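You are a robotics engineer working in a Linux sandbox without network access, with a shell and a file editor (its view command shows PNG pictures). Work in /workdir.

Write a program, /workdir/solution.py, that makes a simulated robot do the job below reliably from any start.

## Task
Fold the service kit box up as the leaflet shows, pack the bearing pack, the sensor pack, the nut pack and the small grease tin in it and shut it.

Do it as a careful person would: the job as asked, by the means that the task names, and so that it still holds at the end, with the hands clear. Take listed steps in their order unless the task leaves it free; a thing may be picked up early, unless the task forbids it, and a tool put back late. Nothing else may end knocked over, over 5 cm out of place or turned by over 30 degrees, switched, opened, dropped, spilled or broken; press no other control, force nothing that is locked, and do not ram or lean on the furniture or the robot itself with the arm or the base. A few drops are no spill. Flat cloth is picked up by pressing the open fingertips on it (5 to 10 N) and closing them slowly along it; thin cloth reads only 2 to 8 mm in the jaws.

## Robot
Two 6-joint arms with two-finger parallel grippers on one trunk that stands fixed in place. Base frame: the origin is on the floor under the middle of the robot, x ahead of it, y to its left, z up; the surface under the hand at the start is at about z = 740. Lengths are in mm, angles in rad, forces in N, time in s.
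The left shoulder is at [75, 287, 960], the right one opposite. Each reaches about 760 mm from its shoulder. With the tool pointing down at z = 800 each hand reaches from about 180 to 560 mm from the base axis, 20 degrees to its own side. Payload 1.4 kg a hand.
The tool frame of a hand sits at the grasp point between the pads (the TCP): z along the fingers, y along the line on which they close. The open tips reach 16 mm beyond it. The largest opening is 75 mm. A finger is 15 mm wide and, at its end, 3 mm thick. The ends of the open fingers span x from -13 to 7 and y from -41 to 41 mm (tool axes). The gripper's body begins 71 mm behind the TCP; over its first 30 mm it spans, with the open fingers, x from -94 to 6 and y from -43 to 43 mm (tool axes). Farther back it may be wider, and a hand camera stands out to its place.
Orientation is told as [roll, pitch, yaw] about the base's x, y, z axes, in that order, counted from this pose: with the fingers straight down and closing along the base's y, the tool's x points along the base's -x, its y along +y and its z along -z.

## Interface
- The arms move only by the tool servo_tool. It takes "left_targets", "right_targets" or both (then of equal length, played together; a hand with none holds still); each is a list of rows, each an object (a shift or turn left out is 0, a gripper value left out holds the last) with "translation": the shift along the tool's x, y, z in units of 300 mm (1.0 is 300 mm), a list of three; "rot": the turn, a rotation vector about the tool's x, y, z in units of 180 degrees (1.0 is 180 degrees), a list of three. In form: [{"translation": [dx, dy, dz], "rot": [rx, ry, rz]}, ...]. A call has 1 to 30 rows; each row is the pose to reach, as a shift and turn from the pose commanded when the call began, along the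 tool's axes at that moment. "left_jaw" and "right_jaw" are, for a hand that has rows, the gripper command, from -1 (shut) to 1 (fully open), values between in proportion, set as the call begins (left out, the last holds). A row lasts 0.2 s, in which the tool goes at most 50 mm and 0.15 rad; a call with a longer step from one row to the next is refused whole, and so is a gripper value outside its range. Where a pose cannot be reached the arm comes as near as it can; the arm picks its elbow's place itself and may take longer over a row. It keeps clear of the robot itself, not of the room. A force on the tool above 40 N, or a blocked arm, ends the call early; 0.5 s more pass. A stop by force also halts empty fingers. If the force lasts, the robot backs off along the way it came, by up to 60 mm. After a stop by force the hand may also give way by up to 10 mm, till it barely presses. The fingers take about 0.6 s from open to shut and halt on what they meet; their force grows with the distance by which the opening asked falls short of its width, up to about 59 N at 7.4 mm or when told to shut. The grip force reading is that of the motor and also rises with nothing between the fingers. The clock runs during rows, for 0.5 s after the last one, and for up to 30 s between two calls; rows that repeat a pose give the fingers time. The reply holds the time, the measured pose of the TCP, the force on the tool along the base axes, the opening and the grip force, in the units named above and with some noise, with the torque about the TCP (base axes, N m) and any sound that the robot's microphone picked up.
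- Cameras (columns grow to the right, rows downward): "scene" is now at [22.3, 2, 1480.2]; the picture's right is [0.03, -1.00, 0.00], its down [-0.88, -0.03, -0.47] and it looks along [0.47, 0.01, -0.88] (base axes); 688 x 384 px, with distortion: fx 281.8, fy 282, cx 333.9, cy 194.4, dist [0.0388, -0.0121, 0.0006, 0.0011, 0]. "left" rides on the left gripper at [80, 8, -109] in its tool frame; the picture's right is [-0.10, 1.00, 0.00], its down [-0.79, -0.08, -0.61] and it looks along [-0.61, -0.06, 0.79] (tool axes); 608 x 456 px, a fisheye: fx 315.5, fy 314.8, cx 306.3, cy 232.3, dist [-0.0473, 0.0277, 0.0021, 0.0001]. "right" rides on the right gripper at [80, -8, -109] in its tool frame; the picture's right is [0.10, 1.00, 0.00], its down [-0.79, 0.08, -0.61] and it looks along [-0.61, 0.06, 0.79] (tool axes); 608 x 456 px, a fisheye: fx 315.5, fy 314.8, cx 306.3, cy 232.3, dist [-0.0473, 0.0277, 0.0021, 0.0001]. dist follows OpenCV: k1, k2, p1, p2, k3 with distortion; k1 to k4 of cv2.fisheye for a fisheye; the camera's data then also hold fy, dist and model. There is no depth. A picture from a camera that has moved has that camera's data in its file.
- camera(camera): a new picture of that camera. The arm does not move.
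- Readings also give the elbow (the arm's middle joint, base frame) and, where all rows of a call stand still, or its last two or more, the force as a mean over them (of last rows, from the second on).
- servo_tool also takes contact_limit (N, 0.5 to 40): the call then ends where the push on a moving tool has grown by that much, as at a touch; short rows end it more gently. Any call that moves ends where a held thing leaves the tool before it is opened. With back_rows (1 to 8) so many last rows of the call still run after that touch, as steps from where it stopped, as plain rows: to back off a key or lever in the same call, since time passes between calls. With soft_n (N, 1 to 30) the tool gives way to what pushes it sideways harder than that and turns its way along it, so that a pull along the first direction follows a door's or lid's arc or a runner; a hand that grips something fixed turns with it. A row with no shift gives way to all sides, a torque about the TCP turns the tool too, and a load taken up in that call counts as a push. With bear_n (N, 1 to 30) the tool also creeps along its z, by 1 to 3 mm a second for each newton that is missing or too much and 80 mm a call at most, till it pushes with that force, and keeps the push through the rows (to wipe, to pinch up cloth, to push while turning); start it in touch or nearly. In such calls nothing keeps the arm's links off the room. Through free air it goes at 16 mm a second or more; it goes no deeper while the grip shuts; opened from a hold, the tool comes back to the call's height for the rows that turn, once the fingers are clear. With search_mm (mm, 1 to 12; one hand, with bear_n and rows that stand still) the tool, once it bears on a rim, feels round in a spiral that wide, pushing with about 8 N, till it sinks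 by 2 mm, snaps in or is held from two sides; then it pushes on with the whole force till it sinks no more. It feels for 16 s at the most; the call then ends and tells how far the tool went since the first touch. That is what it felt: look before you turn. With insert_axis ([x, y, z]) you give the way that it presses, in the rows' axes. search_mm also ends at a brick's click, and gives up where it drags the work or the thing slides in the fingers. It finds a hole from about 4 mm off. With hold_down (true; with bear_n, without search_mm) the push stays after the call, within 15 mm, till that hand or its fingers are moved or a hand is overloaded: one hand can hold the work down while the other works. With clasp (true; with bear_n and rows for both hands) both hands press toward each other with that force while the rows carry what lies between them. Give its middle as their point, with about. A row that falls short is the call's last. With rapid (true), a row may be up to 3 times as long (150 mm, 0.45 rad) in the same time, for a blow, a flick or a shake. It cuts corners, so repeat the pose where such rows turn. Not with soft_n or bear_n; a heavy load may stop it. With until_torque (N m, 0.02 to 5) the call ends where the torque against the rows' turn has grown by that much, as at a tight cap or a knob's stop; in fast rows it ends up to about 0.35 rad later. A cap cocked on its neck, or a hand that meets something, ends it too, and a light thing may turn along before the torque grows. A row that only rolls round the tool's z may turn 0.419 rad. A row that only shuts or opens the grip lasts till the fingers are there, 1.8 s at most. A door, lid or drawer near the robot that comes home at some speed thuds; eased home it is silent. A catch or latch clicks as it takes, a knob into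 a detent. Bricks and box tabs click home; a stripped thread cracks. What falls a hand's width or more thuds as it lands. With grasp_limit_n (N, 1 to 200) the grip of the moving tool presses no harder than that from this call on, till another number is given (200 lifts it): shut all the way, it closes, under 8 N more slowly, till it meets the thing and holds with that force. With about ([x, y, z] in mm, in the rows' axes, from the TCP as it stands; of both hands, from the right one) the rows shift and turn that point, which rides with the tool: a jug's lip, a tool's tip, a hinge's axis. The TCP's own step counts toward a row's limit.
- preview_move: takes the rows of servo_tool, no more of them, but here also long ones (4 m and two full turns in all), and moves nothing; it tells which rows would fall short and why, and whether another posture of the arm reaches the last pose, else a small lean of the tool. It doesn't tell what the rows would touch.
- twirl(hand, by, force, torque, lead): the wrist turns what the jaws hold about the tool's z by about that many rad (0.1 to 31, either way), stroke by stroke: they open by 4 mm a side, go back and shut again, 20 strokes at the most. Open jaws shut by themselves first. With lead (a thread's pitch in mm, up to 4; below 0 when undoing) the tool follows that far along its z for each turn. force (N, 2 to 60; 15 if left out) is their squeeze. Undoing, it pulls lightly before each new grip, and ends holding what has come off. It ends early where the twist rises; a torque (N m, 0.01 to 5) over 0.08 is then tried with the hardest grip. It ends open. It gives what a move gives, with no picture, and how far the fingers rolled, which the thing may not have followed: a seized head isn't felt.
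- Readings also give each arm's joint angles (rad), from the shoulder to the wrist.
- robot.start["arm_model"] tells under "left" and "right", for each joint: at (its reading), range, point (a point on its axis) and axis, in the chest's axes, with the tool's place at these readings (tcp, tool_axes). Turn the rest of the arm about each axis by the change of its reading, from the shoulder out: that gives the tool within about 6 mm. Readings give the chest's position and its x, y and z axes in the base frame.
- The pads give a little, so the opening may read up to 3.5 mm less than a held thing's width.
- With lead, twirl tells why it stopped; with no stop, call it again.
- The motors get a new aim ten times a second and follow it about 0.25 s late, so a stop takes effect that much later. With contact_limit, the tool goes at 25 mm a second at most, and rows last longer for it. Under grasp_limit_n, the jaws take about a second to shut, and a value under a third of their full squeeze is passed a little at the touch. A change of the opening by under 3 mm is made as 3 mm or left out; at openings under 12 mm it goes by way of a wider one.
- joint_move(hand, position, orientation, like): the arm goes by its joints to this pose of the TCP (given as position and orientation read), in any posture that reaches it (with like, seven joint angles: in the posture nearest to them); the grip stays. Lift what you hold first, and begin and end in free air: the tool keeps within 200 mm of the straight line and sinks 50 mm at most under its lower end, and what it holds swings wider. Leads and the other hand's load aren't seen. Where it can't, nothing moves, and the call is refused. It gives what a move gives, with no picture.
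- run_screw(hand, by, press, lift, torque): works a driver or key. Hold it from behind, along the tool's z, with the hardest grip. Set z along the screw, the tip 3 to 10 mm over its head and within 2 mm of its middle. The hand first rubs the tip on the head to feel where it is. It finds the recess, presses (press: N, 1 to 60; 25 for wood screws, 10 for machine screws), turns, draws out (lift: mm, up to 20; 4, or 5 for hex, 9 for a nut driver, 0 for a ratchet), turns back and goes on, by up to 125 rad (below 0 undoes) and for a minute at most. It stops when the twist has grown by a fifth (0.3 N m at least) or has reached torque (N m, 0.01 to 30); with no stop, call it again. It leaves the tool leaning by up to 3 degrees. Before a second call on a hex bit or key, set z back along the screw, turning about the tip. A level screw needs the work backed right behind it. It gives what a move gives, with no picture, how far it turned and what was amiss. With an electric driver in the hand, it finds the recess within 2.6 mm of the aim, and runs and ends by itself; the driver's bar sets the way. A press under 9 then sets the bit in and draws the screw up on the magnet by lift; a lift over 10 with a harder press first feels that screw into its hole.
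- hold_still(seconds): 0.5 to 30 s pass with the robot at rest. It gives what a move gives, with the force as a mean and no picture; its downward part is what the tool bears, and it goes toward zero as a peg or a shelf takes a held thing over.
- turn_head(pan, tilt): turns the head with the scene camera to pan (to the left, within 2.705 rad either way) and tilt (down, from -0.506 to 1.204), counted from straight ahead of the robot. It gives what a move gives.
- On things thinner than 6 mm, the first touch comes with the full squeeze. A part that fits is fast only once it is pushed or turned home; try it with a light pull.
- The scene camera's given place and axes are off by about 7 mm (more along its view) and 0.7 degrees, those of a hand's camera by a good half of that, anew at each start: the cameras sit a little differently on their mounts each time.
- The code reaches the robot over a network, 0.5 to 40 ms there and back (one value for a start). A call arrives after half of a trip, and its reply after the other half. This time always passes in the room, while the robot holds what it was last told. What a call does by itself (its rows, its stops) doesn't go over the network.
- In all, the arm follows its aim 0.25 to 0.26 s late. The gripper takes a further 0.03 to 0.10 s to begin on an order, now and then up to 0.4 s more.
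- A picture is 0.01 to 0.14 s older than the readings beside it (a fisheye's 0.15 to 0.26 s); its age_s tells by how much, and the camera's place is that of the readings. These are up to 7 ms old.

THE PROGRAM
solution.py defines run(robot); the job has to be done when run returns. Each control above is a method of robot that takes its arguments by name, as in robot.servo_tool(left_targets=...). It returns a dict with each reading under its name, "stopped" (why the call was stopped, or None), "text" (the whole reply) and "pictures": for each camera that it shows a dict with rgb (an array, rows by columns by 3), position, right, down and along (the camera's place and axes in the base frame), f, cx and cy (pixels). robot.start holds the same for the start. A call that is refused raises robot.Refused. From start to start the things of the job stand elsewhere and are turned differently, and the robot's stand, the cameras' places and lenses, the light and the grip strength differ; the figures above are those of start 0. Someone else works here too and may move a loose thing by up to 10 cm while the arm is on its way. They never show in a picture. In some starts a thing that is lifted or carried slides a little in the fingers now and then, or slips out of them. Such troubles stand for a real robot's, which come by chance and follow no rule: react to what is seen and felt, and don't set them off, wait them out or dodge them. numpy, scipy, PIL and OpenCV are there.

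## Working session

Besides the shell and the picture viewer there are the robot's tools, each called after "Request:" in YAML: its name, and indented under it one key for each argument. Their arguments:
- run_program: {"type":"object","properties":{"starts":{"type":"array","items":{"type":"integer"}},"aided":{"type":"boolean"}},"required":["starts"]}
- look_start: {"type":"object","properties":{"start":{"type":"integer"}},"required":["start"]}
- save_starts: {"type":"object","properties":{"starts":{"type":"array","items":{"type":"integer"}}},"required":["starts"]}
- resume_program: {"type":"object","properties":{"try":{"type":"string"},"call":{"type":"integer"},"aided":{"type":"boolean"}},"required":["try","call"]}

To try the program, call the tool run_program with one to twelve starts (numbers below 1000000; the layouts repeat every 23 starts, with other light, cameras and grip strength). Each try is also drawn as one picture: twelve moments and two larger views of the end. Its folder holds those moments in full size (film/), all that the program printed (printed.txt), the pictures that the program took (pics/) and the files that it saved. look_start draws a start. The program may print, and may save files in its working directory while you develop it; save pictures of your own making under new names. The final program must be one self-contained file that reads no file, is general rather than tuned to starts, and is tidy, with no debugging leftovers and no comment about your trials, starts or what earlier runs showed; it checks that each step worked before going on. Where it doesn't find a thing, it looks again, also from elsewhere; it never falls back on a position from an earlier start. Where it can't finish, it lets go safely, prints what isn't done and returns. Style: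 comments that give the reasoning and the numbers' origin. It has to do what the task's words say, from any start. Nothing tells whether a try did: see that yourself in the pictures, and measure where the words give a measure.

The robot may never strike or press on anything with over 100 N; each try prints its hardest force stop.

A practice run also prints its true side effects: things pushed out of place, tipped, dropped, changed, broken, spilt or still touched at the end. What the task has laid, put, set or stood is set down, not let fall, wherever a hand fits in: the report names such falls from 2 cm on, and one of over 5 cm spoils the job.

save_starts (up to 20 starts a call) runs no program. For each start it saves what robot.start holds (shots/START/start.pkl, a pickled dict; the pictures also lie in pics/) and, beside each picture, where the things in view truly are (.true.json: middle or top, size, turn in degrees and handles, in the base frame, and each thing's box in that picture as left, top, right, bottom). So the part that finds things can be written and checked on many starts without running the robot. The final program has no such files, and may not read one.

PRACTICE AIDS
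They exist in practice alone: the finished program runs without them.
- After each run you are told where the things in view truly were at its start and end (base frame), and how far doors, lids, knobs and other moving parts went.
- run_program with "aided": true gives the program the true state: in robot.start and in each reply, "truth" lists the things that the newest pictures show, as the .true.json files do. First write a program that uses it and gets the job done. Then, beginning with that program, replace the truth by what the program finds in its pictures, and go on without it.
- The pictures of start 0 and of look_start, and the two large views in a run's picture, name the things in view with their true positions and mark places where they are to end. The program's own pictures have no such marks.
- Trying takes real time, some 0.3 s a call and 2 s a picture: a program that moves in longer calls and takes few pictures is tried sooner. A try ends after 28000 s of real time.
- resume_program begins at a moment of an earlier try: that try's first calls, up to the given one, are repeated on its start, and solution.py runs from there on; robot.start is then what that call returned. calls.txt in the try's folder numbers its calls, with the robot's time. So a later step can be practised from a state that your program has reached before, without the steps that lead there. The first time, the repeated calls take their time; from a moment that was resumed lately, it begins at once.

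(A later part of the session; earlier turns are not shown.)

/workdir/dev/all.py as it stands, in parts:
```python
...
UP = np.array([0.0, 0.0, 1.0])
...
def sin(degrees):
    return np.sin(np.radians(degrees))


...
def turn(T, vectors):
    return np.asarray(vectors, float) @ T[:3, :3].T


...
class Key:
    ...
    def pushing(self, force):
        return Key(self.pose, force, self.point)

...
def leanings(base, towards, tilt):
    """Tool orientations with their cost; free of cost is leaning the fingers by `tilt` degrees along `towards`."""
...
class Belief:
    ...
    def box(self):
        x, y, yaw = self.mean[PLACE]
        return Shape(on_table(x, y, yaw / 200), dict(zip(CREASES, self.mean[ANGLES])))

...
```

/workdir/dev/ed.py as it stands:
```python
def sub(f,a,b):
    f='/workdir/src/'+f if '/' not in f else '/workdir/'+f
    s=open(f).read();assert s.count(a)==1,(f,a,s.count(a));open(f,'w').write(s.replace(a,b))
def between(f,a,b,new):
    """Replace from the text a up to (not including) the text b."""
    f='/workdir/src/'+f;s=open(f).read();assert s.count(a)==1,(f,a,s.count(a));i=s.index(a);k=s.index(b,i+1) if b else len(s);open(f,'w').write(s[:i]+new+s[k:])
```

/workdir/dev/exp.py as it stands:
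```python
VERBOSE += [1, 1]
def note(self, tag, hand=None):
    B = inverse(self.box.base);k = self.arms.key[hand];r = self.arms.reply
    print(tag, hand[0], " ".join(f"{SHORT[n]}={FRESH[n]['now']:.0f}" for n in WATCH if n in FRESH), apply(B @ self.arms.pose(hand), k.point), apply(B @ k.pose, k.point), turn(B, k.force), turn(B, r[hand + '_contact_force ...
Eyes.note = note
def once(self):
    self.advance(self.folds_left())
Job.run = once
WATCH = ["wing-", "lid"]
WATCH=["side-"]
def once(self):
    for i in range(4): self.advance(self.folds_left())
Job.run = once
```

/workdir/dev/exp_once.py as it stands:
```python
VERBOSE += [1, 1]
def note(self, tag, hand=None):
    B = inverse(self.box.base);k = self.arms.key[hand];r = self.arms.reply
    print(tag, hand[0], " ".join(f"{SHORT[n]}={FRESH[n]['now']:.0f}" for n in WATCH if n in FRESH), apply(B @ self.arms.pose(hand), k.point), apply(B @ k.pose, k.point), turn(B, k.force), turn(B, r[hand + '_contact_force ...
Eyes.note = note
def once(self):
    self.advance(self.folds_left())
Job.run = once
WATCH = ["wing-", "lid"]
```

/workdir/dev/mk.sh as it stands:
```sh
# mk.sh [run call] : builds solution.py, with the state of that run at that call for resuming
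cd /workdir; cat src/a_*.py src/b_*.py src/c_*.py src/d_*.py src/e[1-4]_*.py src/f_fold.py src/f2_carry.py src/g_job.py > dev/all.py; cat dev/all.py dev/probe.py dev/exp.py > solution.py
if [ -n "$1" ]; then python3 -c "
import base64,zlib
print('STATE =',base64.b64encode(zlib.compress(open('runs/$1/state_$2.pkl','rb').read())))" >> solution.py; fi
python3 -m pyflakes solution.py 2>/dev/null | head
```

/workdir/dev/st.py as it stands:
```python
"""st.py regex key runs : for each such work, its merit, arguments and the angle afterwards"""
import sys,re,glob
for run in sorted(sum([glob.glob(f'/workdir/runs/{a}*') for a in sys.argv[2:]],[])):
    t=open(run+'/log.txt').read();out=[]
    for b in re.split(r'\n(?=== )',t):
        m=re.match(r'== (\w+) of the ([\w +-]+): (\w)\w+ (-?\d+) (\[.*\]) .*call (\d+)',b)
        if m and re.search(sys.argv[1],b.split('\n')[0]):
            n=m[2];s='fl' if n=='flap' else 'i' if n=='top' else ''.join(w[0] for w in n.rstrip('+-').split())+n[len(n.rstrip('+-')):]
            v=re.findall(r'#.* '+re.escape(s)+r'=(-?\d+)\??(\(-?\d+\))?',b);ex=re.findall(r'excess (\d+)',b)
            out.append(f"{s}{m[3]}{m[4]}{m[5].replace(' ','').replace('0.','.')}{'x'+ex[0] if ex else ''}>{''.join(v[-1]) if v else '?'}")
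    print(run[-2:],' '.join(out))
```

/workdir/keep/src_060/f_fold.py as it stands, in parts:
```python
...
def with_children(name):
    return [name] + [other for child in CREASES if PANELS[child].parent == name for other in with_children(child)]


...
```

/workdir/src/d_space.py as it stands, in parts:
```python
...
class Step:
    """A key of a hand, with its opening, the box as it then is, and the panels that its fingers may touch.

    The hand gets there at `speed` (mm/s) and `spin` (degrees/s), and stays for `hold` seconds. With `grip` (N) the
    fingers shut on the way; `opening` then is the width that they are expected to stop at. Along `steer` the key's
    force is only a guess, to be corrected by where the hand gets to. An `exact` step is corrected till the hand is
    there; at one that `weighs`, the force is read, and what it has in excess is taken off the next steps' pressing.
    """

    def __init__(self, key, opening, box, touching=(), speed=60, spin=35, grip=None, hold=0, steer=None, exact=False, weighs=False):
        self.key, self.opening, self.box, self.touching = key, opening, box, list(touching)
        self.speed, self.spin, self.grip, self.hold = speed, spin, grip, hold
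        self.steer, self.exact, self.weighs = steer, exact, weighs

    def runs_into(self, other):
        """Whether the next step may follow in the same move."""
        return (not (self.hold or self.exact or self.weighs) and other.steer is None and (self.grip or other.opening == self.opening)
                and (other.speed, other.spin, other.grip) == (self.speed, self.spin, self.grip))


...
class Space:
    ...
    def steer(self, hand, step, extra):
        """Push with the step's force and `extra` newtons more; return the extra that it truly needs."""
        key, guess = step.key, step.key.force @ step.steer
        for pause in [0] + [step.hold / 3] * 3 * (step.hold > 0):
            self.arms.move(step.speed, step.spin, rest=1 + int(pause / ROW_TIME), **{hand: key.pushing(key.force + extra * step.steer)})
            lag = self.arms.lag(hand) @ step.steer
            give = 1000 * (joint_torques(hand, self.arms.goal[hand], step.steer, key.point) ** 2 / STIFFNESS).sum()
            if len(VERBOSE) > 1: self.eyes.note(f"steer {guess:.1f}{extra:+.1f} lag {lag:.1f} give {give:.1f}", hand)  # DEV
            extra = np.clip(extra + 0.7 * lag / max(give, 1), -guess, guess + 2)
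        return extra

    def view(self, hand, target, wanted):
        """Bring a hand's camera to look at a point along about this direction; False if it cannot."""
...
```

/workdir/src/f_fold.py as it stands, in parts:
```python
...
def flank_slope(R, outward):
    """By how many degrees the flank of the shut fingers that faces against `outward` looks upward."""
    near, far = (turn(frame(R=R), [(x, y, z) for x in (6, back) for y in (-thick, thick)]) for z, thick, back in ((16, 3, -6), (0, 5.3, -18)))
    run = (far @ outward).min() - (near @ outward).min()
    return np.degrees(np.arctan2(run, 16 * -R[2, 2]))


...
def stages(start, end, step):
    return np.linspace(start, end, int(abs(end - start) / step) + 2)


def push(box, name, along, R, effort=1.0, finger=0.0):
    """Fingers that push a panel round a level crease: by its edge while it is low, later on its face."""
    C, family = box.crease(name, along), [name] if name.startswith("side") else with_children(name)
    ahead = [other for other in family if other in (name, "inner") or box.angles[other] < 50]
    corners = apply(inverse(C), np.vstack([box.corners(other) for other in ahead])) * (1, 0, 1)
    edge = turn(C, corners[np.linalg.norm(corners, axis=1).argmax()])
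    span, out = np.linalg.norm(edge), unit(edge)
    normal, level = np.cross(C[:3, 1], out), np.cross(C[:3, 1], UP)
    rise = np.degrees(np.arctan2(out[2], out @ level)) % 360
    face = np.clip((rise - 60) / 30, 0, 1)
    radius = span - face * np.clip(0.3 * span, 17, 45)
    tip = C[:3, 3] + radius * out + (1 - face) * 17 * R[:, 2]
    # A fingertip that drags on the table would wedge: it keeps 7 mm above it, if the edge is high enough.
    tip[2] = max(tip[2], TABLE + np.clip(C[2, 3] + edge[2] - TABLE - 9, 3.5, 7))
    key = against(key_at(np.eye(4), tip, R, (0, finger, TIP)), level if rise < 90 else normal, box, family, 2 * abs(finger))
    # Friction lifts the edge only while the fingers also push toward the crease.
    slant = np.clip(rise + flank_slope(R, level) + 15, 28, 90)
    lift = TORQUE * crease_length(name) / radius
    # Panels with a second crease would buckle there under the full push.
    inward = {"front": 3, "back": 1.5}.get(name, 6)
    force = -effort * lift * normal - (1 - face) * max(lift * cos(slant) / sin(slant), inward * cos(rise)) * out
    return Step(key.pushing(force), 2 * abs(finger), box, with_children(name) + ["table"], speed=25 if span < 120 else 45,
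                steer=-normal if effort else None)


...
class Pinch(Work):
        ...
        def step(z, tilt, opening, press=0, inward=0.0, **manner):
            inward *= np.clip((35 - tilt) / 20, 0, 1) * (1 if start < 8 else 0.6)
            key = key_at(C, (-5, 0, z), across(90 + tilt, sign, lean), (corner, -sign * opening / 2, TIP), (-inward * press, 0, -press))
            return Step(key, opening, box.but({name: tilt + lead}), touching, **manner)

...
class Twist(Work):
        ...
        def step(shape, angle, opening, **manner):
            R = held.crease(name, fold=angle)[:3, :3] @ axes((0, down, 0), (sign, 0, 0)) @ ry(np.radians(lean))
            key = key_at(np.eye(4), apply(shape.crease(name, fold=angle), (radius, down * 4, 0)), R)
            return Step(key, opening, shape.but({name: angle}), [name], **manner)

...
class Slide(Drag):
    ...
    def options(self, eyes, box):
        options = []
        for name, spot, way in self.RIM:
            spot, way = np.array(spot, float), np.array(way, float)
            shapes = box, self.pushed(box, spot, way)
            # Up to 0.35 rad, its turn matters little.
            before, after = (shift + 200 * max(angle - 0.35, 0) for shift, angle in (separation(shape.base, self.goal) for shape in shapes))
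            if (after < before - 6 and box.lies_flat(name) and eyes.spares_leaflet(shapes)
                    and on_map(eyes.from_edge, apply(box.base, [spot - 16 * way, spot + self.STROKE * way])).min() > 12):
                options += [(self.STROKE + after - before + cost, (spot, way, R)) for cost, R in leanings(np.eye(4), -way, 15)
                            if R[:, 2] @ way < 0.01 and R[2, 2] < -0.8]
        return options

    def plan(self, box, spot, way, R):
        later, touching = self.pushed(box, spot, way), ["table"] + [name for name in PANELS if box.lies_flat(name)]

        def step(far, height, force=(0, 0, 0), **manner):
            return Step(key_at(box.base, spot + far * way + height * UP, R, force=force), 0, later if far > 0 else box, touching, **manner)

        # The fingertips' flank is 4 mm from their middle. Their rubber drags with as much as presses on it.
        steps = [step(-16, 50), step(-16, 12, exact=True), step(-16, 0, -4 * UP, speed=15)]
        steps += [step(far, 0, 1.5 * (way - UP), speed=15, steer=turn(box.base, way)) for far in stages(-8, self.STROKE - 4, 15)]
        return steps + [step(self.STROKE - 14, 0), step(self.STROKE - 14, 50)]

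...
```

```bash
cd /workdir && grep -vE "^(exact|step [01] )" runs/092_start36/log.txt | cut -c1-130 | head -60
```

```text
-- advance call 15 31s real 0s box [500.5 166.3   6. ]
== slide of the box: left 19 [[-88.0, -160.0, 0.0], [1.0, 0.0, 0.0], [-0.1, -0.2, -1.0]] None call 15
step 2 l s-=0 [-106.9 -158.3    2.6] [-104. -160.   -0.] [ 0.  0. -4.] [-0.2  1.   7.4] 0.0
steer 1.5+0.0 lag -4.9 give 7.8 l s-=0 [ -91.1 -157.5    5.9] [ -96.  -160.     2.6] [ 1.5 -0.  -1.5] [-0.8  1.2  3. ] 0.0
steer 1.5-0.4 lag 7.3 give 7.9 l s-=0 [ -90.3 -157.2    5.7] [ -83.  -160.     2.6] [ 1.1 -0.  -1.5] [-3.1  1.   3.5] 0.0
steer 1.5+0.2 lag -5.3 give 8.0 l s-=0 [ -64.7 -161.7    6.5] [ -70.  -160.     2.6] [ 1.7 -0.  -1.5] [-1.3  1.4  0.5] 0.0
steer 1.5-0.3 lag 1.1 give 8.0 l s-=0 [ -58.1 -161.5    5.9] [ -57.  -160.     2.6] [ 1.2 -0.  -1.5] [-2.1  1.2  2. ] 0.0
step 4 l s-=0 [ -62.6 -163.2    6.6] [ -67.  -160.     2.6] [0. 0. 0.] [ 2.2 -0.8  1. ] 0.0
step 5 l s-=0 [ -67.  -161.6   53.1] [ -67.  -160.    52.6] [0. 0. 0.] [-0.9  0.1 -0.6] 0.0
-- advance call 34 60s real 22s box [506.5 170.1   7. ]
== slide of the box: left 17 [[-76.0, 292.0, 0.0], [1.0, 0.0, 0.0], [-0.3, 0.0, -1.0]] None call 34
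step 2 l s-=0 [-93.7 291.3   1. ] [-92. 292.  -0.] [ 0.  0. -4.] [-0.6 -0.4  5.7] 0.0
steer 1.5+0.0 lag 0.1 give 9.0 l s-=0 [-84.1 290.3   1.7] [-84. 292.   1.] [ 1.5 -0.  -1.5] [-3.5 -0.3  2.5] 0.0
steer 1.5+0.0 lag 5.1 give 9.0 l s-=0 [-76.1 289.9   1.5] [-71. 292.   1.] [ 1.5 -0.  -1.5] [-2.4  0.5  2.1] 0.0
steer 1.5+0.4 lag -2.4 give 8.9 l s-=0 [-55.6 291.7   1.7] [-58. 292.   1.] [ 1.9 -0.  -1.5] [-2.8  0.7  0.8] 0.0
steer 1.5+0.2 lag -1.9 give 8.9 l s-=0 [-43.1 292.3   1.9] [-45. 292.   1.] [ 1.7  0.  -1.5] [-2.3  0.4  1.6] 0.0
step 4 l s-=0 [-55.  292.9   2.2] [-55. 292.   1.] [0. 0. 0.] [ 2.  -0.5  1.8] 0.0
step 5 l s-=0 [-55.  291.8  52. ] [-55. 292.  51.] [0. 0. 0.] [-0.3 -0.7 -0.2] 0.0
-- advance call 50 82s real 42s box [512.1 164.7   1.8]
== slide of the box: left 20 [[-88.0, -160.0, 0.0], [1.0, 0.0, 0.0], [-0.1, -0.2, -1.0]] None call 50
step 2 l s-=0 [-107.2 -156.8    2.3] [-104. -160.   -0.] [ 0.  0. -4.] [-0.7 -0.6  8.3] 0.0
steer 1.5+0.0 lag -9.1 give 8.0 l s-=0 [ -86.9 -160.9    5.7] [ -96.  -160.     2.3] [ 1.5  0.  -1.5] [-1.6  1.2  2.7] 0.0
steer 1.5-0.8 lag 3.3 give 8.1 l s-=0 [ -86.3 -160.3    5.7] [ -83.  -160.     2.3] [ 0.7  0.  -1.5] [-2.5  1.6  4.9] 0.0
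steer 1.5-0.5 lag -3.8 give 8.1 l s-=0 [ -66.2 -163.5    5.5] [ -70.  -160.     2.3] [ 1.   0.  -1.5] [-3.5  1.9  2.7] 0.0
steer 1.5-0.8 lag 7.8 give 8.2 l s-=0 [ -64.8 -163.3    5.6] [ -57.  -160.     2.3] [ 0.7  0.  -1.5] [-2.4 -0.3  2.4] 0.0
step 4 l s-=0 [ -66.9 -165.6    6.4] [ -67.  -160.     2.3] [0. 0. 0.] [ 3.1 -1.   0.9] 0.0
step 5 l s-=0 [ -68.7 -163.7   53.7] [ -67.  -160.    52.3] [0. 0. 0.] [-1.4  1.7 -0.2] 0.0
-- advance call 68 107s real 63s box [515.4 167.    2.3]
== pinch of the side-: left 9 [0, 1, 0, 23] None call 68
step 2 l s-=0 [-89.    1.7   6.5] [-86.5  -0.    8.5] [0. 0. 0.] [-0.1  1.   1.6] 64.9
step 3 l s-=0 [-89.2   1.5   5.5] [-86.5  -0.    1.5] [ 0.  0. -1.] [-1.2  1.9  7.7] 64.9
step 4 l s-=0 [-92.6   3.2   2.5] [-86.5  -0.    1.5] [  0.   0. -14.] [ 2.7  1.1 18.1] 64.7
excess 1
step 5 l s-=0 [-98.7   4.4  -3.9] [-86.5  -0.    1.5] [  0.    0.  -24.9] [ 5.7 -0.2 25.6] 64.2
step 6 l s-=0 [-88.8   5.4   1.9] [-86.5  -0.    1.5] [  8.1  -0.  -24.9] [-2.3 -0.3 27.6] 64.9
step 7 l s-=0 [-90.2   5.2   1.3] [-86.5  -0.    1.5] [  8.1  -0.  -24.9] [-7.4  2.  28.7] 51.3
step 8 l s-=9 [-88.8   5.1   1.4] [-86.5  -0.    1.5] [  8.1  -0.  -24.9] [-6.9  1.3 25.1] 51.0
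step 9 l s-=18 [-87.2   5.    1.1] [-86.5   0.    1.5] [  8.1  -0.  -24.9] [-7.6  2.  26.7] 50.6
step 10 l s-=27 [-87.    4.6   0.2] [-86.5  -0.    1.5] [  4.8   0.  -24.9] [-3.1  0.6 25.2] 50.4
held l s-=27 [-87.    4.6   0.2] [-86.5  -0.    1.5] [  4.8   0.  -24.9] [-2.2  0.4 26.8] 50.2
step 11 l s-=11 [-98.5   3.5   7.6] [-86.5  -0.    1.5] [ 0.   0.  -8.9] [-0.9  1.1 12.1] 74.6
step 12 l s-=11 [-99.4   2.6  10. ] [-86.5  -0.    1.5] [0. 0. 0.] [-1.5  0.1  3.4] 74.8
step 13 l s-=11 [-66.2   0.1  49.2] [-67.   -0.   47.5] [0. 0. 0.] [-0.1  0.2 -0.3] 75.0
  #8 l 153s 52/52 d[ 0.9 -0.2  0.3] e[10 4 1] s-=11?(11)
  #9 s 153s 113/113 e[11 3 1] s-=10(11)
```

```bash
cd /workdir/dev && cat > _e.py <<'E'
from ed import *
sub('f_fold.py','''        steps += [step(far, 0, 1.5 * (way - UP), speed=15, steer=turn(box.base, way)) for far in stages(-8, self.STROKE - 4, 15)]''',
'''        steps += [step(far, 0, 1.8 * way - 3 * UP, speed=15, steer=turn(box.base, way)) for far in stages(-14, self.STROKE - 4, 10)]''')
sub('f_fold.py','''                options += [(self.STROKE + after - before + cost, (spot, way, R)) for cost, R in leanings(np.eye(4), -way, 15)
                            if R[:, 2] @ way < 0.01 and R[2, 2] < -0.8]''','''                options += [(self.STROKE + after - before + cost, (spot, way, R)) for cost, R in leanings(np.eye(4), -way, 15)
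                            if R[:, 2] @ way < 0.01 and R[2, 2] < -0.8 and flank_slope(R, -way) > -28]''')
E
python3 _e.py; cd ..; sed -i 's/range(4): self.adv/range(3): self.adv/' dev/exp.py; sh dev/mk.sh 087_start36 15
```

```text
(no output)
```

Request:
resume_program:
  try: "087_start36"
  call: 15
  aided: true

```text
start 36: the program ran to its end; ended at 145 s after 70 calls; force stops 0; side effects: none; picture: runs/093_start36/film.png
truly, at the start (base frame, mm): service kit box middle [494.0, 169.0, 741.0], turned 6.0 degrees; bearing pack middle [600.0, -197.0, 749.0], turned 53.0 degrees; service kit box inside top [494.0, 170.0, 743.0], turned 6.0 degrees; sensor pack middle [499.0, -220.0, 749.0], turned -80.0 degrees; nut pack middle [595.0, -112.0, 749.0], turned 157.0 degrees; small grease tin middle [395.0, -93.0, 749.0], turned 143.0 degrees; service kit box left front ear middle [388.0, 54.0, 741.0], turned to -0.0 degrees (shut 90.0, open 0.0); service kit box left side middle [377.0, 156.0, 741.0], turned to 0.0 degrees (shut 90.0, open 0.0); service kit box left back ear middle [367.0, 257.0, 741.0], turned to 0.0 degrees (shut 90.0, open 0.0); service kit box inner wall middle [511.0, 10.0, 741.0], turned to -0.0 degrees (shut 90.0, open 0.0); service kit box wall top middle [508.0, 38.0, 741.0], turned to -0.0 degrees (shut 90.0, open 0.0); service kit box front wall middle [505.0, 67.0, 741.0], turned to -0.0 degrees (shut 90.0, open 0.0); service kit box back wall middle [483.0, 270.0, 741.0], turned to -0.0 degrees (shut 90.0, open 0.0); service kit box left lid wing middle [366.0, 358.0, 741.0], turned to 0.0 degrees (shut 90.0, open 0.0); service kit box right front ear middle [621.0, 79.0, 741.0], turned to -0.0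 degrees (shut 90.0, open 0.0); service kit box lid middle [472.0, 367.0, 741.0], turned to 0.0 degrees (shut 90.0, open 0.0)
truly, at the end (base frame, mm): service kit box middle [516.0, 176.0, 742.0], turned 12.0 degrees; bearing pack middle [600.0, -197.0, 749.0], turned 53.0 degrees; service kit box inside top [516.0, 178.0, 743.0], turned 12.0 degrees; sensor pack middle [499.0, -220.0, 749.0], turned -80.0 degrees; nut pack middle [595.0, -112.0, 749.0], turned 157.0 degrees; small grease tin middle [395.0, -93.0, 749.0], turned 143.0 degrees; service kit box left side middle [403.0, 151.0, 749.0], turned to 17.7 degrees (shut 90.0, open 0.0); service kit box left back ear middle [381.0, 251.0, 749.0], turned to 0.0 degrees (shut 90.0, open 0.0); service kit box back wall middle [494.0, 276.0, 742.0], turned to 0.0 degrees (shut 90.0, open 0.0); service kit box left front ear middle [425.0, 51.0, 749.0], turned to 0.1 degrees (shut 90.0, open 0.0); service kit box left lid wing middle [369.0, 351.0, 742.0], turned to 0.0 degrees (shut 90.0, open 0.0); service kit box front wall middle [538.0, 76.0, 742.0], turned to 0.0 degrees (shut 90.0, open 0.0); service kit box lid middle [474.0, 371.0, 742.0], turned to -0.0 degrees (shut 90.0, open 0.0); service kit box wall top middle [544.0, 48.0, 742.0], turned to -0.0 degrees (shut 90.0, open 0.0); service kit box right side middle [630.0, 201.0, 741.0], turned to -0.0 degrees (shut 90.0, open 0.0); service kit box right back ear middle [609.0, 300.0, 742.0], turned to 0.0 degrees (shut 90.0, open 0.0)
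truly, parts that move: service kit box left front ear turns from 90 (shut) to 0 (open) degrees: -0 at the start, -0 to 0.1 on the way, 0.1 at the end; service kit box left side turns from 90 (shut) to 0 (open) degrees: 0 at the start, 0 to 37.6 on the way, 17.7 at the end; service kit box left back ear turns from 90 (shut) to 0 (open) degrees: 0 at the start, 0 to 0 on the way, 0 at the end; service kit box inner wall turns from 90 (shut) to 0 (open) degrees: -0 at the start, -0 to -0 on the way, 0 at the end; service kit box wall top turns from 90 (shut) to 0 (open) degrees: -0 at the start, -0 to -0 on the way, -0 at the end; service kit box front wall turns from 90 (shut) to 0 (open) degrees: -0 at the start, -0 to -0 on the way, 0 at the end; service kit box back wall turns from 90 (shut) to 0 (open) degrees: -0 at the start, -0 to -0 on the way, 0 at the end; service kit box left lid wing turns from 90 (shut) to 0 (open) degrees: 0 at the start, 0 to 0 on the way, 0 at the end
DONE
end call 85 145s real 100s cpu 6s
```

```bash
cd /workdir && grep -vE "^(exact|step [01] )" runs/093_start36/log.txt | cut -c1-130 | head -26
```

```text
-- advance call 15 31s real 0s box [500.5 166.3   6. ]
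== slide of the box: left 19 [[-88.0, -160.0, 0.0], [1.0, 0.0, 0.0], [-0.1, -0.2, -1.0]] None call 15
step 2 l s-=0 [-107.  -156.5    2.4] [-104. -160.   -0.] [ 0.  0. -4.] [-1.3  0.8  7.2] 0.0
steer 1.8+0.0 lag -7.6 give 7.8 l s-=0 [ -94.4 -158.5    3.8] [-102.  -160.     2.4] [ 1.8 -0.  -3. ] [-1.2  1.2  0.6] 0.0
steer 1.8-0.7 lag 1.0 give 7.8 l s-=0 [ -94.  -158.1    2.9] [ -93.  -160.     2.4] [ 1.1 -0.  -3. ] [-0.7  0.7  4.2] 0.0
steer 1.8-0.6 lag 9.1 give 7.9 l s-=0 [ -93.1 -157.9    2.9] [ -84.  -160.     2.4] [ 1.2 -0.  -3. ] [-3.2  0.5  3.4] 0.0
steer 1.8+0.2 lag 14.9 give 7.9 l s-=0 [ -89.9 -157.5    2.9] [ -75.  -160.     2.4] [ 2. -0. -3.] [-4.   1.   3.6] 0.0
steer 1.8+1.5 lag -14.3 give 8.0 l s-=0 [ -51.7 -161.8    3.8] [ -66.  -160.     2.4] [ 3.3 -0.  -3. ] [ 1.3 -1.2  0.4] 0.0
steer 1.8+0.3 lag -6.3 give 8.0 l s-=0 [ -50.7 -161.8    2.8] [ -57.  -160.     2.4] [ 2.1 -0.  -3. ] [-0.9  0.6  1.9] 0.0
step 6 l s-=0 [ -64.  -161.2    4.4] [ -67.  -160.     2.4] [0. 0. 0.] [ 1.9 -2.  -1.2] 0.0
step 7 l s-=0 [ -66.6 -159.8   53.3] [ -67.  -160.    52.4] [0. 0. 0.] [ 0.4  0.3 -0.2] 0.0
-- advance call 35 61s real 22s box [521.3 174.5  12.4]
== pinch of the side-: left 9 [-43, -1, 0, 23] None call 35
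step 2 l s-=0 [-89.4  45.4   7. ] [-86.5  43.2   8.5] [0. 0. 0.] [-0.5  0.1  1.6] 64.9
step 3 l s-=0 [-89.9  44.9   6.2] [-86.5  43.2   1.5] [ 0.  0. -1.] [-0.6  1.1  6.8] 64.9
step 4 l s-=0 [-92.3  43.9   3.4] [-86.5  43.2   1.5] [  0.   0. -14.] [ 2.5  0.1 18.3] 64.5
excess 1
step 5 l s-=0 [-96.1  45.1  -0.6] [-86.5  43.2   1.5] [  0.    0.  -24.7] [ 6.6 -0.4 26.2] 64.2
step 6 l s-=0 [-90.   45.4   1.5] [-86.5  43.2   1.5] [  8.1   0.  -24.7] [-1.4 -1.2 29. ] 64.9
step 7 l s-=0 [-91.4  45.6   1.3] [-86.5  43.2   1.5] [  8.1   0.  -24.7] [-5.6 -0.5 26.5] 51.7
step 8 l s-=9 [-90.3  45.9   1.6] [-86.5  43.2   1.5] [  8.1   0.  -24.7] [-7.7  0.1 26. ] 49.7
step 9 l s-=18 [-88.6  46.1   1.2] [-86.5  43.2   1.5] [  8.1   0.  -24.7] [-8.9  1.  25.6] 49.5
step 10 l s-=27 [-88.5  45.7   0.6] [-86.5  43.2   1.5] [  4.8  -0.  -24.7] [-4.7  0.9 24.9] 49.1
held l s-=27 [-88.2  45.7   0.7] [-86.5  43.2   1.5] [  4.8  -0.  -24.7] [-3.9  0.  25.9] 49.1
step 11 l s-=11 [-100.9   45.5    8.7] [-86.5  43.2   1.5] [ 0.   0.  -8.7] [-1.   0.5 10. ] 74.6
step 12 l s-=11 [-101.5   46.5   10.6] [-86.5  43.2   1.5] [0. 0. 0.] [-1.5 -1.3  5.4] 74.8
```

```bash
cd /workdir && python3 dev/st.py "sweep of the wing" 087 | cut -c1-150; cp dev/exp_once.py dev/exp.py; sh dev/mk.sh 087_start35 463
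```

```text
27 w-l33[-40,[.3,.0,-1.0]]>92(92) w+l31[0,[-.1,-.2,-1.0]]>90(91)
35 w-l33[0,[.3,.0,-1.0]]>20(21) w-l31[-40,[.3,.0,-1.0]]>24(23) w-l31[-40,[.3,.0,-1.0]]>57(57) w-l34[0,[.3,.0,-1.0]]>95(93) w+l31[0,[-.1,-.2,-1.0]]>95(
36 
37 w-l33[-40,[.3,.0,-1.0]]>92(92) w+l31[0,[-.1,-.2,-1.0]]>92(92)
38 w-l33[-40,[.3,.0,-1.0]]>17(18) w-l26[0,[.1,-.2,-1.0]]>56(57) w-l29[-40,[.3,.0,-1.0]]>93(92) w+l32[0,[-.1,-.2,-1.0]]>92(92)
39 w-l33[-40,[.3,.0,-1.0]]>56(56) w-l24[-40,[.4,-.3,-.9]]>94(96) w+l32[0,[-.1,-.2,-1.0]]>93(92)
40 w-l33[-40,[.3,.0,-1.0]]>19(18) w-l27[-40,[.1,-.2,-1.0]]>54(54) w-l31[0,[.3,.0,-1.0]]>92(93) w+l31[0,[-.1,-.2,-1.0]]>89(90)
41 w-l33[-40,[.3,.0,-1.0]]>19(19) w-l27[-40,[.3,.0,-1.0]]>20(20) w-l30[-40,[.3,.0,-1.0]]>20(20) w-l32[-40,[.3,.0,-1.0]]>21(22) w-l24[-40,[.1,-.2,-1.0]
42 w-l31[0,[.1,-.2,-1.0]]>20(18) w-l30[0,[.1,-.2,-1.0]]>17(19) w-l26[-40,[.3,.0,-1.0]]>19(19) w-l30[0,[.1,-.2,-1.0]]>57(58) w-l24[-40,[.1,-.2,-1.0]]>9
43 w-l30[0,[.1,-.2,-1.0]]>21(20) w-l32[-40,[.3,.0,-1.0]]>24(23) w-l28[-40,[.1,-.2,-1.0]]>94(93) w+l9[40,[.3,.0,-1.0]]>90(89)
44 w-l29[-40,[.1,-.2,-1.0]]>91(91) w+l11[0,[-.0,-.5,-.9]]>95(94)
45 w-l30[0,[.1,-.2,-1.0]]>20(21) w-l21[-40,[.1,-.2,-1.0]]>94(94) w+l32[0,[-.1,-.2,-1.0]]>92(91)
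```

Request:
resume_program:
  try: "087_start35"
  call: 463
  aided: true

```text
start 35: the program ran to its end; ended at 1154 s after 47 calls; force stops 0; side effects: none; picture: runs/094_start35/film.png
truly, at the start (base frame, mm): service kit box middle [426.0, 207.0, 741.0], turned 10.0 degrees; bearing pack middle [314.0, -142.0, 749.0], turned -99.0 degrees; service kit box inside top [426.0, 208.0, 743.0], turned 10.0 degrees; sensor pack middle [428.0, -252.0, 749.0], turned -5.0 degrees; nut pack middle [494.0, -110.0, 749.0], turned 72.0 degrees; small grease tin middle [303.0, -262.0, 749.0], turned 134.0 degrees; service kit box left front ear middle [329.0, 85.0, 741.0], turned to -0.0 degrees (shut 90.0, open 0.0); service kit box left side middle [311.0, 186.0, 741.0], turned to 0.0 degrees (shut 90.0, open 0.0); service kit box front wall middle [444.0, 106.0, 741.0], turned to -0.0 degrees (shut 90.0, open 0.0); service kit box wall top middle [449.0, 77.0, 741.0], turned to -0.0 degrees (shut 90.0, open 0.0); service kit box inner wall middle [454.0, 49.0, 741.0], turned to -0.0 degrees (shut 90.0, open 0.0); service kit box left back ear middle [293.0, 286.0, 741.0], turned to 0.0 degrees (shut 90.0, open 0.0); service kit box back wall middle [408.0, 307.0, 741.0], turned to -0.0 degrees (shut 90.0, open 0.0); service kit box right front ear middle [559.0, 126.0, 741.0], turned to -0.0 degrees (shut 90.0, open 0.0); service kit box right side middle [541.0, 227.0, 741.0], turned to 0.0 degrees (shut 90.0, open 0.0); service kit box left lid wing middle [285.0, 387.0, 741.0], turned to 0.0 degrees (shut 90.0, open 0.0)
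truly, at the end (base frame, mm): service kit box middle [396.0, 50.0, 742.0], turned -12.0 degrees; service kit box inside top [396.0, 52.0, 743.0], turned -12.0 degrees; nut pack middle [350.0, -200.0, 749.0], turned 90.0 degrees; small grease tin middle [303.0, -262.0, 749.0], turned 134.0 degrees; service kit box right back ear middle [473.0, 111.0, 768.0], turned to 85.7 degrees (shut 90.0, open 0.0); service kit box back wall middle [416.0, 150.0, 742.0], turned to -0.0 degrees (shut 90.0, open 0.0); service kit box left lid wing middle [334.0, 270.0, 749.0], turned to 21.2 degrees (shut 90.0, open 0.0); service kit box left back ear middle [349.0, 136.0, 768.0], turned to 87.2 degrees (shut 90.0, open 0.0); service kit box lid middle [436.0, 245.0, 741.0], turned to 0.0 degrees (shut 90.0, open 0.0); service kit box right side middle [486.0, 32.0, 767.0], turned to 88.8 degrees (shut 90.0, open 0.0); service kit box left side middle [306.0, 69.0, 767.0], turned to 88.8 degrees (shut 90.0, open 0.0); service kit box right lid wing middle [540.0, 227.0, 749.0], turned to 21.3 degrees (shut 90.0, open 0.0); service kit box lid flap middle [454.0, 335.0, 749.0], turned to 20.3 degrees (shut 90.0, open 0.0); service kit box wall top middle [381.0, -22.0, 793.0], turned to 78.3 degrees (shut 90.0, open 0.0); service kit box front wall middle [380.0, -25.0, 767.0], turned to 89.6 degrees (shut 90.0, open 0.0); leaflet middle [770.0, 133.0, 873.0], turned -87.0 degrees
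truly, parts that move: service kit box left front ear turns from 90 (shut) to 0 (open) degrees: -0 at the start, -16 to 149.1 on the way, 89.6 at the end; service kit box left side turns from 90 (shut) to 0 (open) degrees: 0 at the start, 0 to 143.5 on the way, 88.8 at the end; service kit box front wall turns from 90 (shut) to 0 (open) degrees: -0 at the start, -0.2 to 92.3 on the way, 89.6 at the end; service kit box wall top turns from 90 (shut) to 0 (open) degrees: -0 at the start, -0.1 to 79.8 on the way, 78.3 at the end; service kit box inner wall turns from 90 (shut) to 0 (open) degrees: -0 at the start, -0 to 122.4 on the way, 100.7 at the end; service kit box left back ear turns from 90 (shut) to 0 (open) degrees: 0 at the start, -16.3 to 150.2 on the way, 87.2 at the end; service kit box back wall turns from 90 (shut) to 0 (open) degrees: -0 at the start, -1.1 to 0.4 on the way, -0 at the end; service kit box right front ear turns from 90 (shut) to 0 (open) degrees: -0 at the start, -1.9 to 141.3 on the way, 89.6 at the end
DONE
end call 510 1154s real 126s cpu 48s
```

```bash
cd /workdir && cat runs/094_start35/log.txt | cut -c1-140 | head -44
```

```text
-- advance call 463 1054s real 0s box [400.7  52.1 -11.2]
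== sweep of the wing-: left 33 [0, [0.3, 0.0, -1.0]] (0, 160) call 463
step 0 r w-=21 l=0 [  9.5 109.8  39.7] [  9.  114.9  50. ] [0. 0. 0.] [-0.7 -0.5  0.1] 0.0
exact r w-=21 l=0 [  9.4 115.1  47.2] [  9.  114.9  50. ] [0. 0. 0.] [ 0.2  0.5 -0.5] 0.0
step 1 r w-=21 l=0 [  0.6 159.3   9.6] [ -0. 160.  10.] [0. 0. 0.] [-1.5 -1.3  0.3] 0.0
step 2 r w-=21 l=0 [  1.9 161.9   8.3] [ -0. 160.   6.] [0. 0. 0.] [-2.5 -6.4  2. ] 0.0
step 3 r w-=21 l=0 [  2.5 162.3   8.4] [ -0. 160.   2.] [0. 0. 0.] [-0.7 -2.7  1.1] 0.0
step 4 r w-=21 l=0 [  3.9 159.7   5.6] [ -0. 160.   4.] [  0.   0. -10.] [ 0.7  0.2 10.9] 0.0
step 5 r w-=21 l=0 [  2.8 154.6  -0.4] [ -0. 160.   4.] [  0.   0. -20.] [-0.3  0.6 19.5] 0.0
step 6 r w-=21 l=0 [  2.  155.   -0.8] [ -0. 160.   4.] [  0.   0. -20.] [-0.9 -0.7 19.8] 0.0
step 7 r w-=21 l=0 [  2.  155.   -0.8] [ -0. 160.   4.] [  0.   0. -20.] [-0.5 -1.1 20.3] 0.0
step 8 r w-=21 l=0 [  2.  155.   -0.8] [ -0. 160.   4.] [  0.   0. -20.] [ 1.1  0.1 19.4] 0.0
step 9 r w-=21 l=0 [  2.  155.   -0.8] [ -0. 160.   4.] [  0.   0. -20.] [ 0.5  0.  19.8] 0.0
step 0 l w-=21 l=0 [-163.   198.    56.2] [-160.3  197.3   55.3] [0. 0. 0.] [-0.4  0.  -0.2] 0.0
exact l w-=21 l=0 [-160.4  198.1   55.9] [-160.3  197.3   55.3] [0. 0. 0.] [-0.4 -0.4  0.8] 0.0
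step 1 l w-=21 l=0 [-150.4  200.9    7.9] [-147.6  199.8    7. ] [0. 0. 0.] [-0.   0.7  0.2] 0.0
exact l w-=21 l=0 [-147.   199.8    6.9] [-147.6  199.8    7. ] [0. 0. 0.] [-0.3 -0.7 -0.2] 0.0
step 2 l w-=21 l=0 [-129.8  200.2    6.2] [-130.6  199.8    7. ] [0. 0. 0.] [-0.3  0.   0.6] 0.0
step 3 l w-=21 l=0 [-127.2  200.7    6.7] [-130.6  199.8    7. ] [ 5.2  0.  -2. ] [-5.7  0.1  1.5] 0.0
steer 3.8+0.0 lag 1.0 give 6.8 l w-=24 l=0 [-125.7  200.8    9.6] [-125.   199.8   10.3] [ 6.2 -0.   0.3] [-8.6  0.6  1.9] 0.0
steer 3.8+0.1 lag 4.0 give 9.0 l w-=35 l=0 [-121.9  200.7   17. ] [-117.6  199.8   18.2] [ 5.5  0.  -0.4] [-8.2  1.   2.3] 0.0
steer 4.1+0.4 lag 11.4 give 10.2 l w-=41 l=0 [-119.4  200.7   20.6] [-108.6  199.7   24.3] [ 5.   0.  -0.1] [-7.4  0.8  0.8] 0.0
steer 5.1+1.2 lag 21.4 give 10.1 l w-=41 l=0 [-118.8  201.    20.5] [-98.3 199.3  27.3] [ 6.3 -0.   0.8] [-13.4   1.9   5.6] 0.0
steer 6.4+2.7 lag 28.7 give 8.8 l w-=38 l=0 [-119.5  201.1   18.8] [-90.1 199.   27.9] [ 9.   0.  -0.6] [-15.8   3.3   8.3] 0.0
steer 6.4+4.9 lag 33.0 give 6.7 l w-=29 l=0 [-122.5  201.2   13.3] [-83.  199.   27.7] [10.7  0.  -3.5] [-16.6   3.    6. ] 0.0
steer 6.4+8.4 lag 30.0 give 4.2 l w-=16 l=0 [-125.9  201.7    3.8] [-76.1 199.   25.5] [12.4  0.  -8. ] [-17.1   2.1   5.1] 0.0
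steer 6.4+8.4 lag 24.4 give 2.1 l w-=14 l=0 [-126.6  201.4    2.7] [-70.1 199.   21.5] [ 10.    0.  -10.8] [-17.7   2.3  15.6] 0.0
steer 6.4+8.4 lag 16.9 give 0.9 l w-=14 l=0 [-127.7  201.2    2.1] [-65.5 199.   16.1] [  6.9   0.  -13. ] [-15.    3.1  25.8] 0.0
steer 6.4+8.4 lag 16.9 give 0.9 l w-=14 l=0 [-127.7  201.2    2.1] [-65.5 199.   16.1] [  6.9   0.  -13. ] [-15.4   3.5  26.5] 0.0
steer 6.4+8.4 lag 16.9 give 0.9 l w-=14 l=0 [-127.7  201.2    2.1] [-65.5 199.   16.1] [  6.9   0.  -13. ] [-15.    3.1  25.9] 0.0
steer 6.4+8.4 lag 16.9 give 0.9 l w-=14 l=0 [-127.7  201.2    2.1] [-65.5 199.   16.1] [  6.9   0.  -13. ] [-14.3   3.2  26.1] 0.0
step 13 l w-=18 l=0 [-127.9  200.5    3.6] [-70.1 199.   21.5] [0. 0. 0.] [-6.1  2.   1.1] 0.0
step 14 l w-=27 l=0 [-126.2  200.5    9.4] [-76.1 199.   25.5] [0. 0. 0.] [-5.4  2.   2.1] 0.0
step 15 l w-=31 l=0 [-125.1  200.3   11.8] [-83.  199.   27.7] [0. 0. 0.] [-3.6  1.6  0.9] 0.0
step 16 l w-=34 l=0 [-123.3  200.2   14.2] [-90.1 199.   27.9] [0. 0. 0.] [-3.4  0.9  0.7] 0.0
step 17 l w-=39 l=0 [-121.6  200.9   17. ] [-98.3 199.3  27.3] [0. 0. 0.] [-1.   1.2 -1.6] 0.0
step 18 l w-=21 l=0 [-107.   198.8   80.5] [-112.2  196.5   80.4] [0. 0. 0.] [-0.4 -0.2 -0.4] 0.0
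  #3 r 1154s 58/58 d[-0.8 -0.4 -0.4] e[7 2 1] be+=85?(86) be-=87?(87) w-=23?(21)
  #4 l 1154s 78/78 d[0.4 0.6 0.3] e[6 1 1] be+=84(86) be-=86(87) w-=22(21)
```

```bash
cd /workdir/dev && cat > _e.py <<'E'
from ed import *
sub('d_space.py','''Along `steer` the key's
    force is only a guess, to be corrected by where the hand gets to. An `exact` step is corrected till the hand is
    there; at one that `weighs`, the force is read, and what it has in excess is taken off the next steps' pressing.''','''Along `steer` the key's
    force is only a guess, to be corrected by where the hand gets to, and at once if it lags by more than `slack` (mm).
    An `exact` step is corrected till the hand is there; at one that `weighs`, the force is read, and what it has in
    excess is taken off the next steps' pressing.''')
sub('d_space.py','hold=0, steer=None, exact=False, weighs=False):','hold=0, steer=None, slack=np.inf, exact=False, weighs=False):')
sub('d_space.py','self.steer, self.exact, self.weighs = steer, exact, weighs','self.steer, self.slack, self.exact, self.weighs = steer, slack, exact, weighs')
sub('d_space.py','for pause in [0] + [step.hold / 3] * 3 * (step.hold > 0):','for pause in [0] + ([step.hold / 3] * 3 if step.hold else [0] * 5):')
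sub('d_space.py','''            extra = np.clip(extra + 0.7 * lag / max(give, 1), -guess, guess + 2)
''','''            extra = np.clip(extra + 0.7 * lag / max(give, 1), -guess, guess + 2)
            if lag < step.slack and not step.hold:
                break
''')
sub('f_fold.py','''    return Step(key.pushing(force), 2 * abs(finger), box, with_children(name) + ["table"], speed=25 if span < 120 else 45,
                steer=-normal if effort else None)''','''    # Once the panel lags by some 8 degrees, the next steps' force would only jam the fingers on its edge.
    return Step(key.pushing(force), 2 * abs(finger), box, with_children(name) + ["table"], speed=25 if span < 120 else 45,
                steer=-normal if effort else None, slack=span * sin(8))''')
E
python3 _e.py; cd ..; sh dev/mk.sh 087_start35 463
```

```text
(no output)
```

Request:
resume_program:
  try: "087_start35"
  call: 463
  aided: true

```text
start 35: the program ran to its end; ended at 1157 s after 51 calls; force stops 0; side effects: none; picture: runs/095_start35/film.png
truly, at the start (base frame, mm): service kit box middle [426.0, 207.0, 741.0], turned 10.0 degrees; bearing pack middle [314.0, -142.0, 749.0], turned -99.0 degrees; service kit box inside top [426.0, 208.0, 743.0], turned 10.0 degrees; sensor pack middle [428.0, -252.0, 749.0], turned -5.0 degrees; nut pack middle [494.0, -110.0, 749.0], turned 72.0 degrees; small grease tin middle [303.0, -262.0, 749.0], turned 134.0 degrees; service kit box left front ear middle [329.0, 85.0, 741.0], turned to -0.0 degrees (shut 90.0, open 0.0); service kit box left side middle [311.0, 186.0, 741.0], turned to 0.0 degrees (shut 90.0, open 0.0); service kit box front wall middle [444.0, 106.0, 741.0], turned to -0.0 degrees (shut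 90.0, open 0.0); service kit box wall top middle [449.0, 77.0, 741.0], turned to -0.0 degrees (shut 90.0, open 0.0); service kit box inner wall middle [454.0, 49.0, 741.0], turned to -0.0 degrees (shut 90.0, open 0.0); service kit box left back ear middle [293.0, 286.0, 741.0], turned to 0.0 degrees (shut 90.0, open 0.0); service kit box back wall middle [408.0, 307.0, 741.0], turned to -0.0 degrees (shut 90.0, open 0.0); service kit box right front ear middle [559.0, 126.0, 741.0], turned to -0.0 degrees (shut 90.0, open 0.0); service kit box right side middle [541.0, 227.0, 741.0], turned to 0.0 degrees (shut 90.0, open 0.0); service kit box left lid wing middle [285.0, 387.0, 741.0], turned to 0.0 degrees (shut 90.0, open 0.0)
truly, at the end (base frame, mm): service kit box middle [396.0, 50.0, 742.0], turned -12.0 degrees; service kit box inside top [396.0, 52.0, 743.0], turned -12.0 degrees; nut pack middle [350.0, -200.0, 749.0], turned 90.0 degrees; small grease tin middle [303.0, -262.0, 749.0], turned 134.0 degrees; service kit box right back ear middle [473.0, 112.0, 768.0], turned to 85.7 degrees (shut 90.0, open 0.0); service kit box back wall middle [416.0, 151.0, 742.0], turned to -0.0 degrees (shut 90.0, open 0.0); service kit box left lid wing middle [340.0, 269.0, 757.0], turned to 54.5 degrees (shut 90.0, open 0.0); service kit box left back ear middle [348.0, 136.0, 768.0], turned to 87.2 degrees (shut 90.0, open 0.0); service kit box lid middle [435.0, 246.0, 741.0], turned to 0.0 degrees (shut 90.0, open 0.0); service kit box right side middle [486.0, 32.0, 767.0], turned to 88.7 degrees (shut 90.0, open 0.0); service kit box left side middle [305.0, 69.0, 767.0], turned to 88.8 degrees (shut 90.0, open 0.0); service kit box right lid wing middle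 [539.0, 228.0, 749.0], turned to 21.3 degrees (shut 90.0, open 0.0); service kit box wall top middle [381.0, -22.0, 793.0], turned to 78.3 degrees (shut 90.0, open 0.0); service kit box lid flap middle [454.0, 335.0, 749.0], turned to 20.3 degrees (shut 90.0, open 0.0); service kit box front wall middle [380.0, -25.0, 767.0], turned to 89.6 degrees (shut 90.0, open 0.0); leaflet middle [770.0, 133.0, 873.0], turned -87.0 degrees
truly, parts that move: service kit box left front ear turns from 90 (shut) to 0 (open) degrees: -0 at the start, -0 to 89.6 on the way, 89.6 at the end; service kit box left side turns from 90 (shut) to 0 (open) degrees: 0 at the start, 0 to 88.8 on the way, 88.8 at the end; service kit box front wall turns from 90 (shut) to 0 (open) degrees: -0 at the start, -0 to 89.6 on the way, 89.6 at the end; service kit box wall top turns from 90 (shut) to 0 (open) degrees: -0 at the start, -0 to 78.3 on the way, 78.3 at the end; service kit box inner wall turns from 90 (shut) to 0 (open) degrees: -0 at the start, -0 to 100.7 on the way, 100.7 at the end; service kit box left back ear turns from 90 (shut) to 0 (open) degrees: 0 at the start, 0 to 87.2 on the way, 87.2 at the end; service kit box back wall turns from 90 (shut) to 0 (open) degrees: -0 at the start, -0.1 to -0 on the way, -0 at the end; service kit box right front ear turns from 90 (shut) to 0 (open) degrees: -0 at the start, -0 to -0 on the way, -0 at the end
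DONE
end call 514 1157s real 128s cpu 49s
```

```bash
cd /workdir && grep -E "^steer|#" runs/095_start35/log.txt | cut -c1-140 | head -44
```

```text
steer 3.8+0.0 lag 1.4 give 6.8 l w-=24 l=0 [-125.8  201.3    9.2] [-124.9  199.8   10.4] [ 6.2 -0.   0.3] [-8.4  1.   1.5] 0.0
steer 3.8+0.1 lag 4.7 give 9.0 l w-=35 l=0 [-122.3  201.2   16.5] [-117.6  199.8   18.3] [ 5.5  0.  -0.4] [-7.4 -0.3  1.8] 0.0
steer 4.1+0.5 lag 10.0 give 10.2 l w-=44 l=0 [-118.4  201.1   21.8] [-108.5  199.7   24.3] [ 5.1 -0.   0. ] [-7.6  1.6  2.3] 0.0
steer 4.1+1.2 lag 9.0 give 10.2 l w-=44 l=0 [-117.6  201.2   22.5] [-108.5  199.7   24.3] [ 5.7 -0.   0.3] [-8.2  1.7  2.1] 0.0
steer 4.1+1.8 lag 7.9 give 10.2 l w-=46 l=0 [-116.8  201.2   23.3] [-108.5  199.7   24.3] [ 6.3 -0.   0.6] [-8.1  1.5  2.7] 0.0
steer 4.1+2.4 lag 4.0 give 10.2 l w-=51 l=0 [-113.7  201.4   26. ] [-108.5  199.7   24.3] [ 6.7 -0.   0.8] [-8.6  1.8  5.7] 0.0
steer 5.1+2.6 lag 3.2 give 10.1 l w-=70 l=0 [-102.2  200.8   31. ] [-98.2 199.3  27.3] [ 7.7 -0.   1.1] [-8.6  0.7  4.8] 0.0
steer 6.4+2.9 lag -72.8 give 8.8 l w-=60 l=0 [-14.6 209.8  67. ] [-90.1 199.   27.9] [ 9.2  0.  -0.6] [ 0.1 -0.4  0.2] 0.0
steer 6.4-2.9 lag -22.4 give 6.7 l w-=60 l=0 [-56.4 202.2  36.7] [-83.  199.   27.7] [ 3.3  0.  -1.1] [-1.8  0.  -0.1] 0.0
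steer 6.4-5.3 lag -6.0 give 4.2 l w-=60 l=0 [-68.9 199.5  25.6] [-76.1 199.   25.5] [ 0.9  0.  -0.6] [-0.7 -0.4  0. ] 0.0
steer 6.4-6.3 lag -3.0 give 2.1 l w-=60 l=0 [-68.  198.9  19.4] [-70.1 199.   21.5] [ 0.1  0.  -0.1] [-1.2 -0.   1.8] 0.0
steer 6.4-6.4 lag -2.7 give 0.9 l w-=60 l=0 [-65.2 198.9  13.2] [-65.5 199.   16.1] [-0.  0.  0.] [-0.6  0.3  0.9] 0.0
steer 6.4-6.4 lag -2.7 give 0.9 l w-=60 l=0 [-65.1 198.9  13.2] [-65.5 199.   16.1] [ 0.  0. -0.] [ 0.  -0.1  0.6] 0.0
steer 6.4-6.4 lag -2.7 give 0.9 l w-=60 l=0 [-65.1 198.9  13.2] [-65.5 199.   16.1] [ 0.  0. -0.] [-0.8 -0.1  0.6] 0.0
steer 6.4-6.4 lag -2.7 give 0.9 l w-=60 l=0 [-65.1 198.9  13.2] [-65.5 199.   16.1] [ 0.  0. -0.] [0.3 0.1 0.5] 0.0
  #3 r 1157s 56/56 d[-0.8 -0.8 -0.2] e[7 2 1] be+=85?(86) be-=88?(87) w-=55?(54)
  #4 l 1157s 74/74 d[ 0.6 -0.   0. ] e[7 2 1] be+=85(86) be-=87(87) w-=54(54)
```

```bash
cd /workdir/dev && cat > _e.py <<'E'
from ed import *
sub('d_space.py','''        """Push with the step's force and `extra` newtons more; return the extra that it truly needs."""
''','''        """Push with the step's force and `extra` newtons more; return the extra for the next step."""
''')
sub('d_space.py','''                break
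        return extra
''','''                break
        # Too little is soon made good, but too much would fling the hand over the panel's edge.
        return min(extra, 0.4 * extra)
''')
E
python3 _e.py; cd ..; sh dev/mk.sh 087_start35 463
```

```text
(no output)
```

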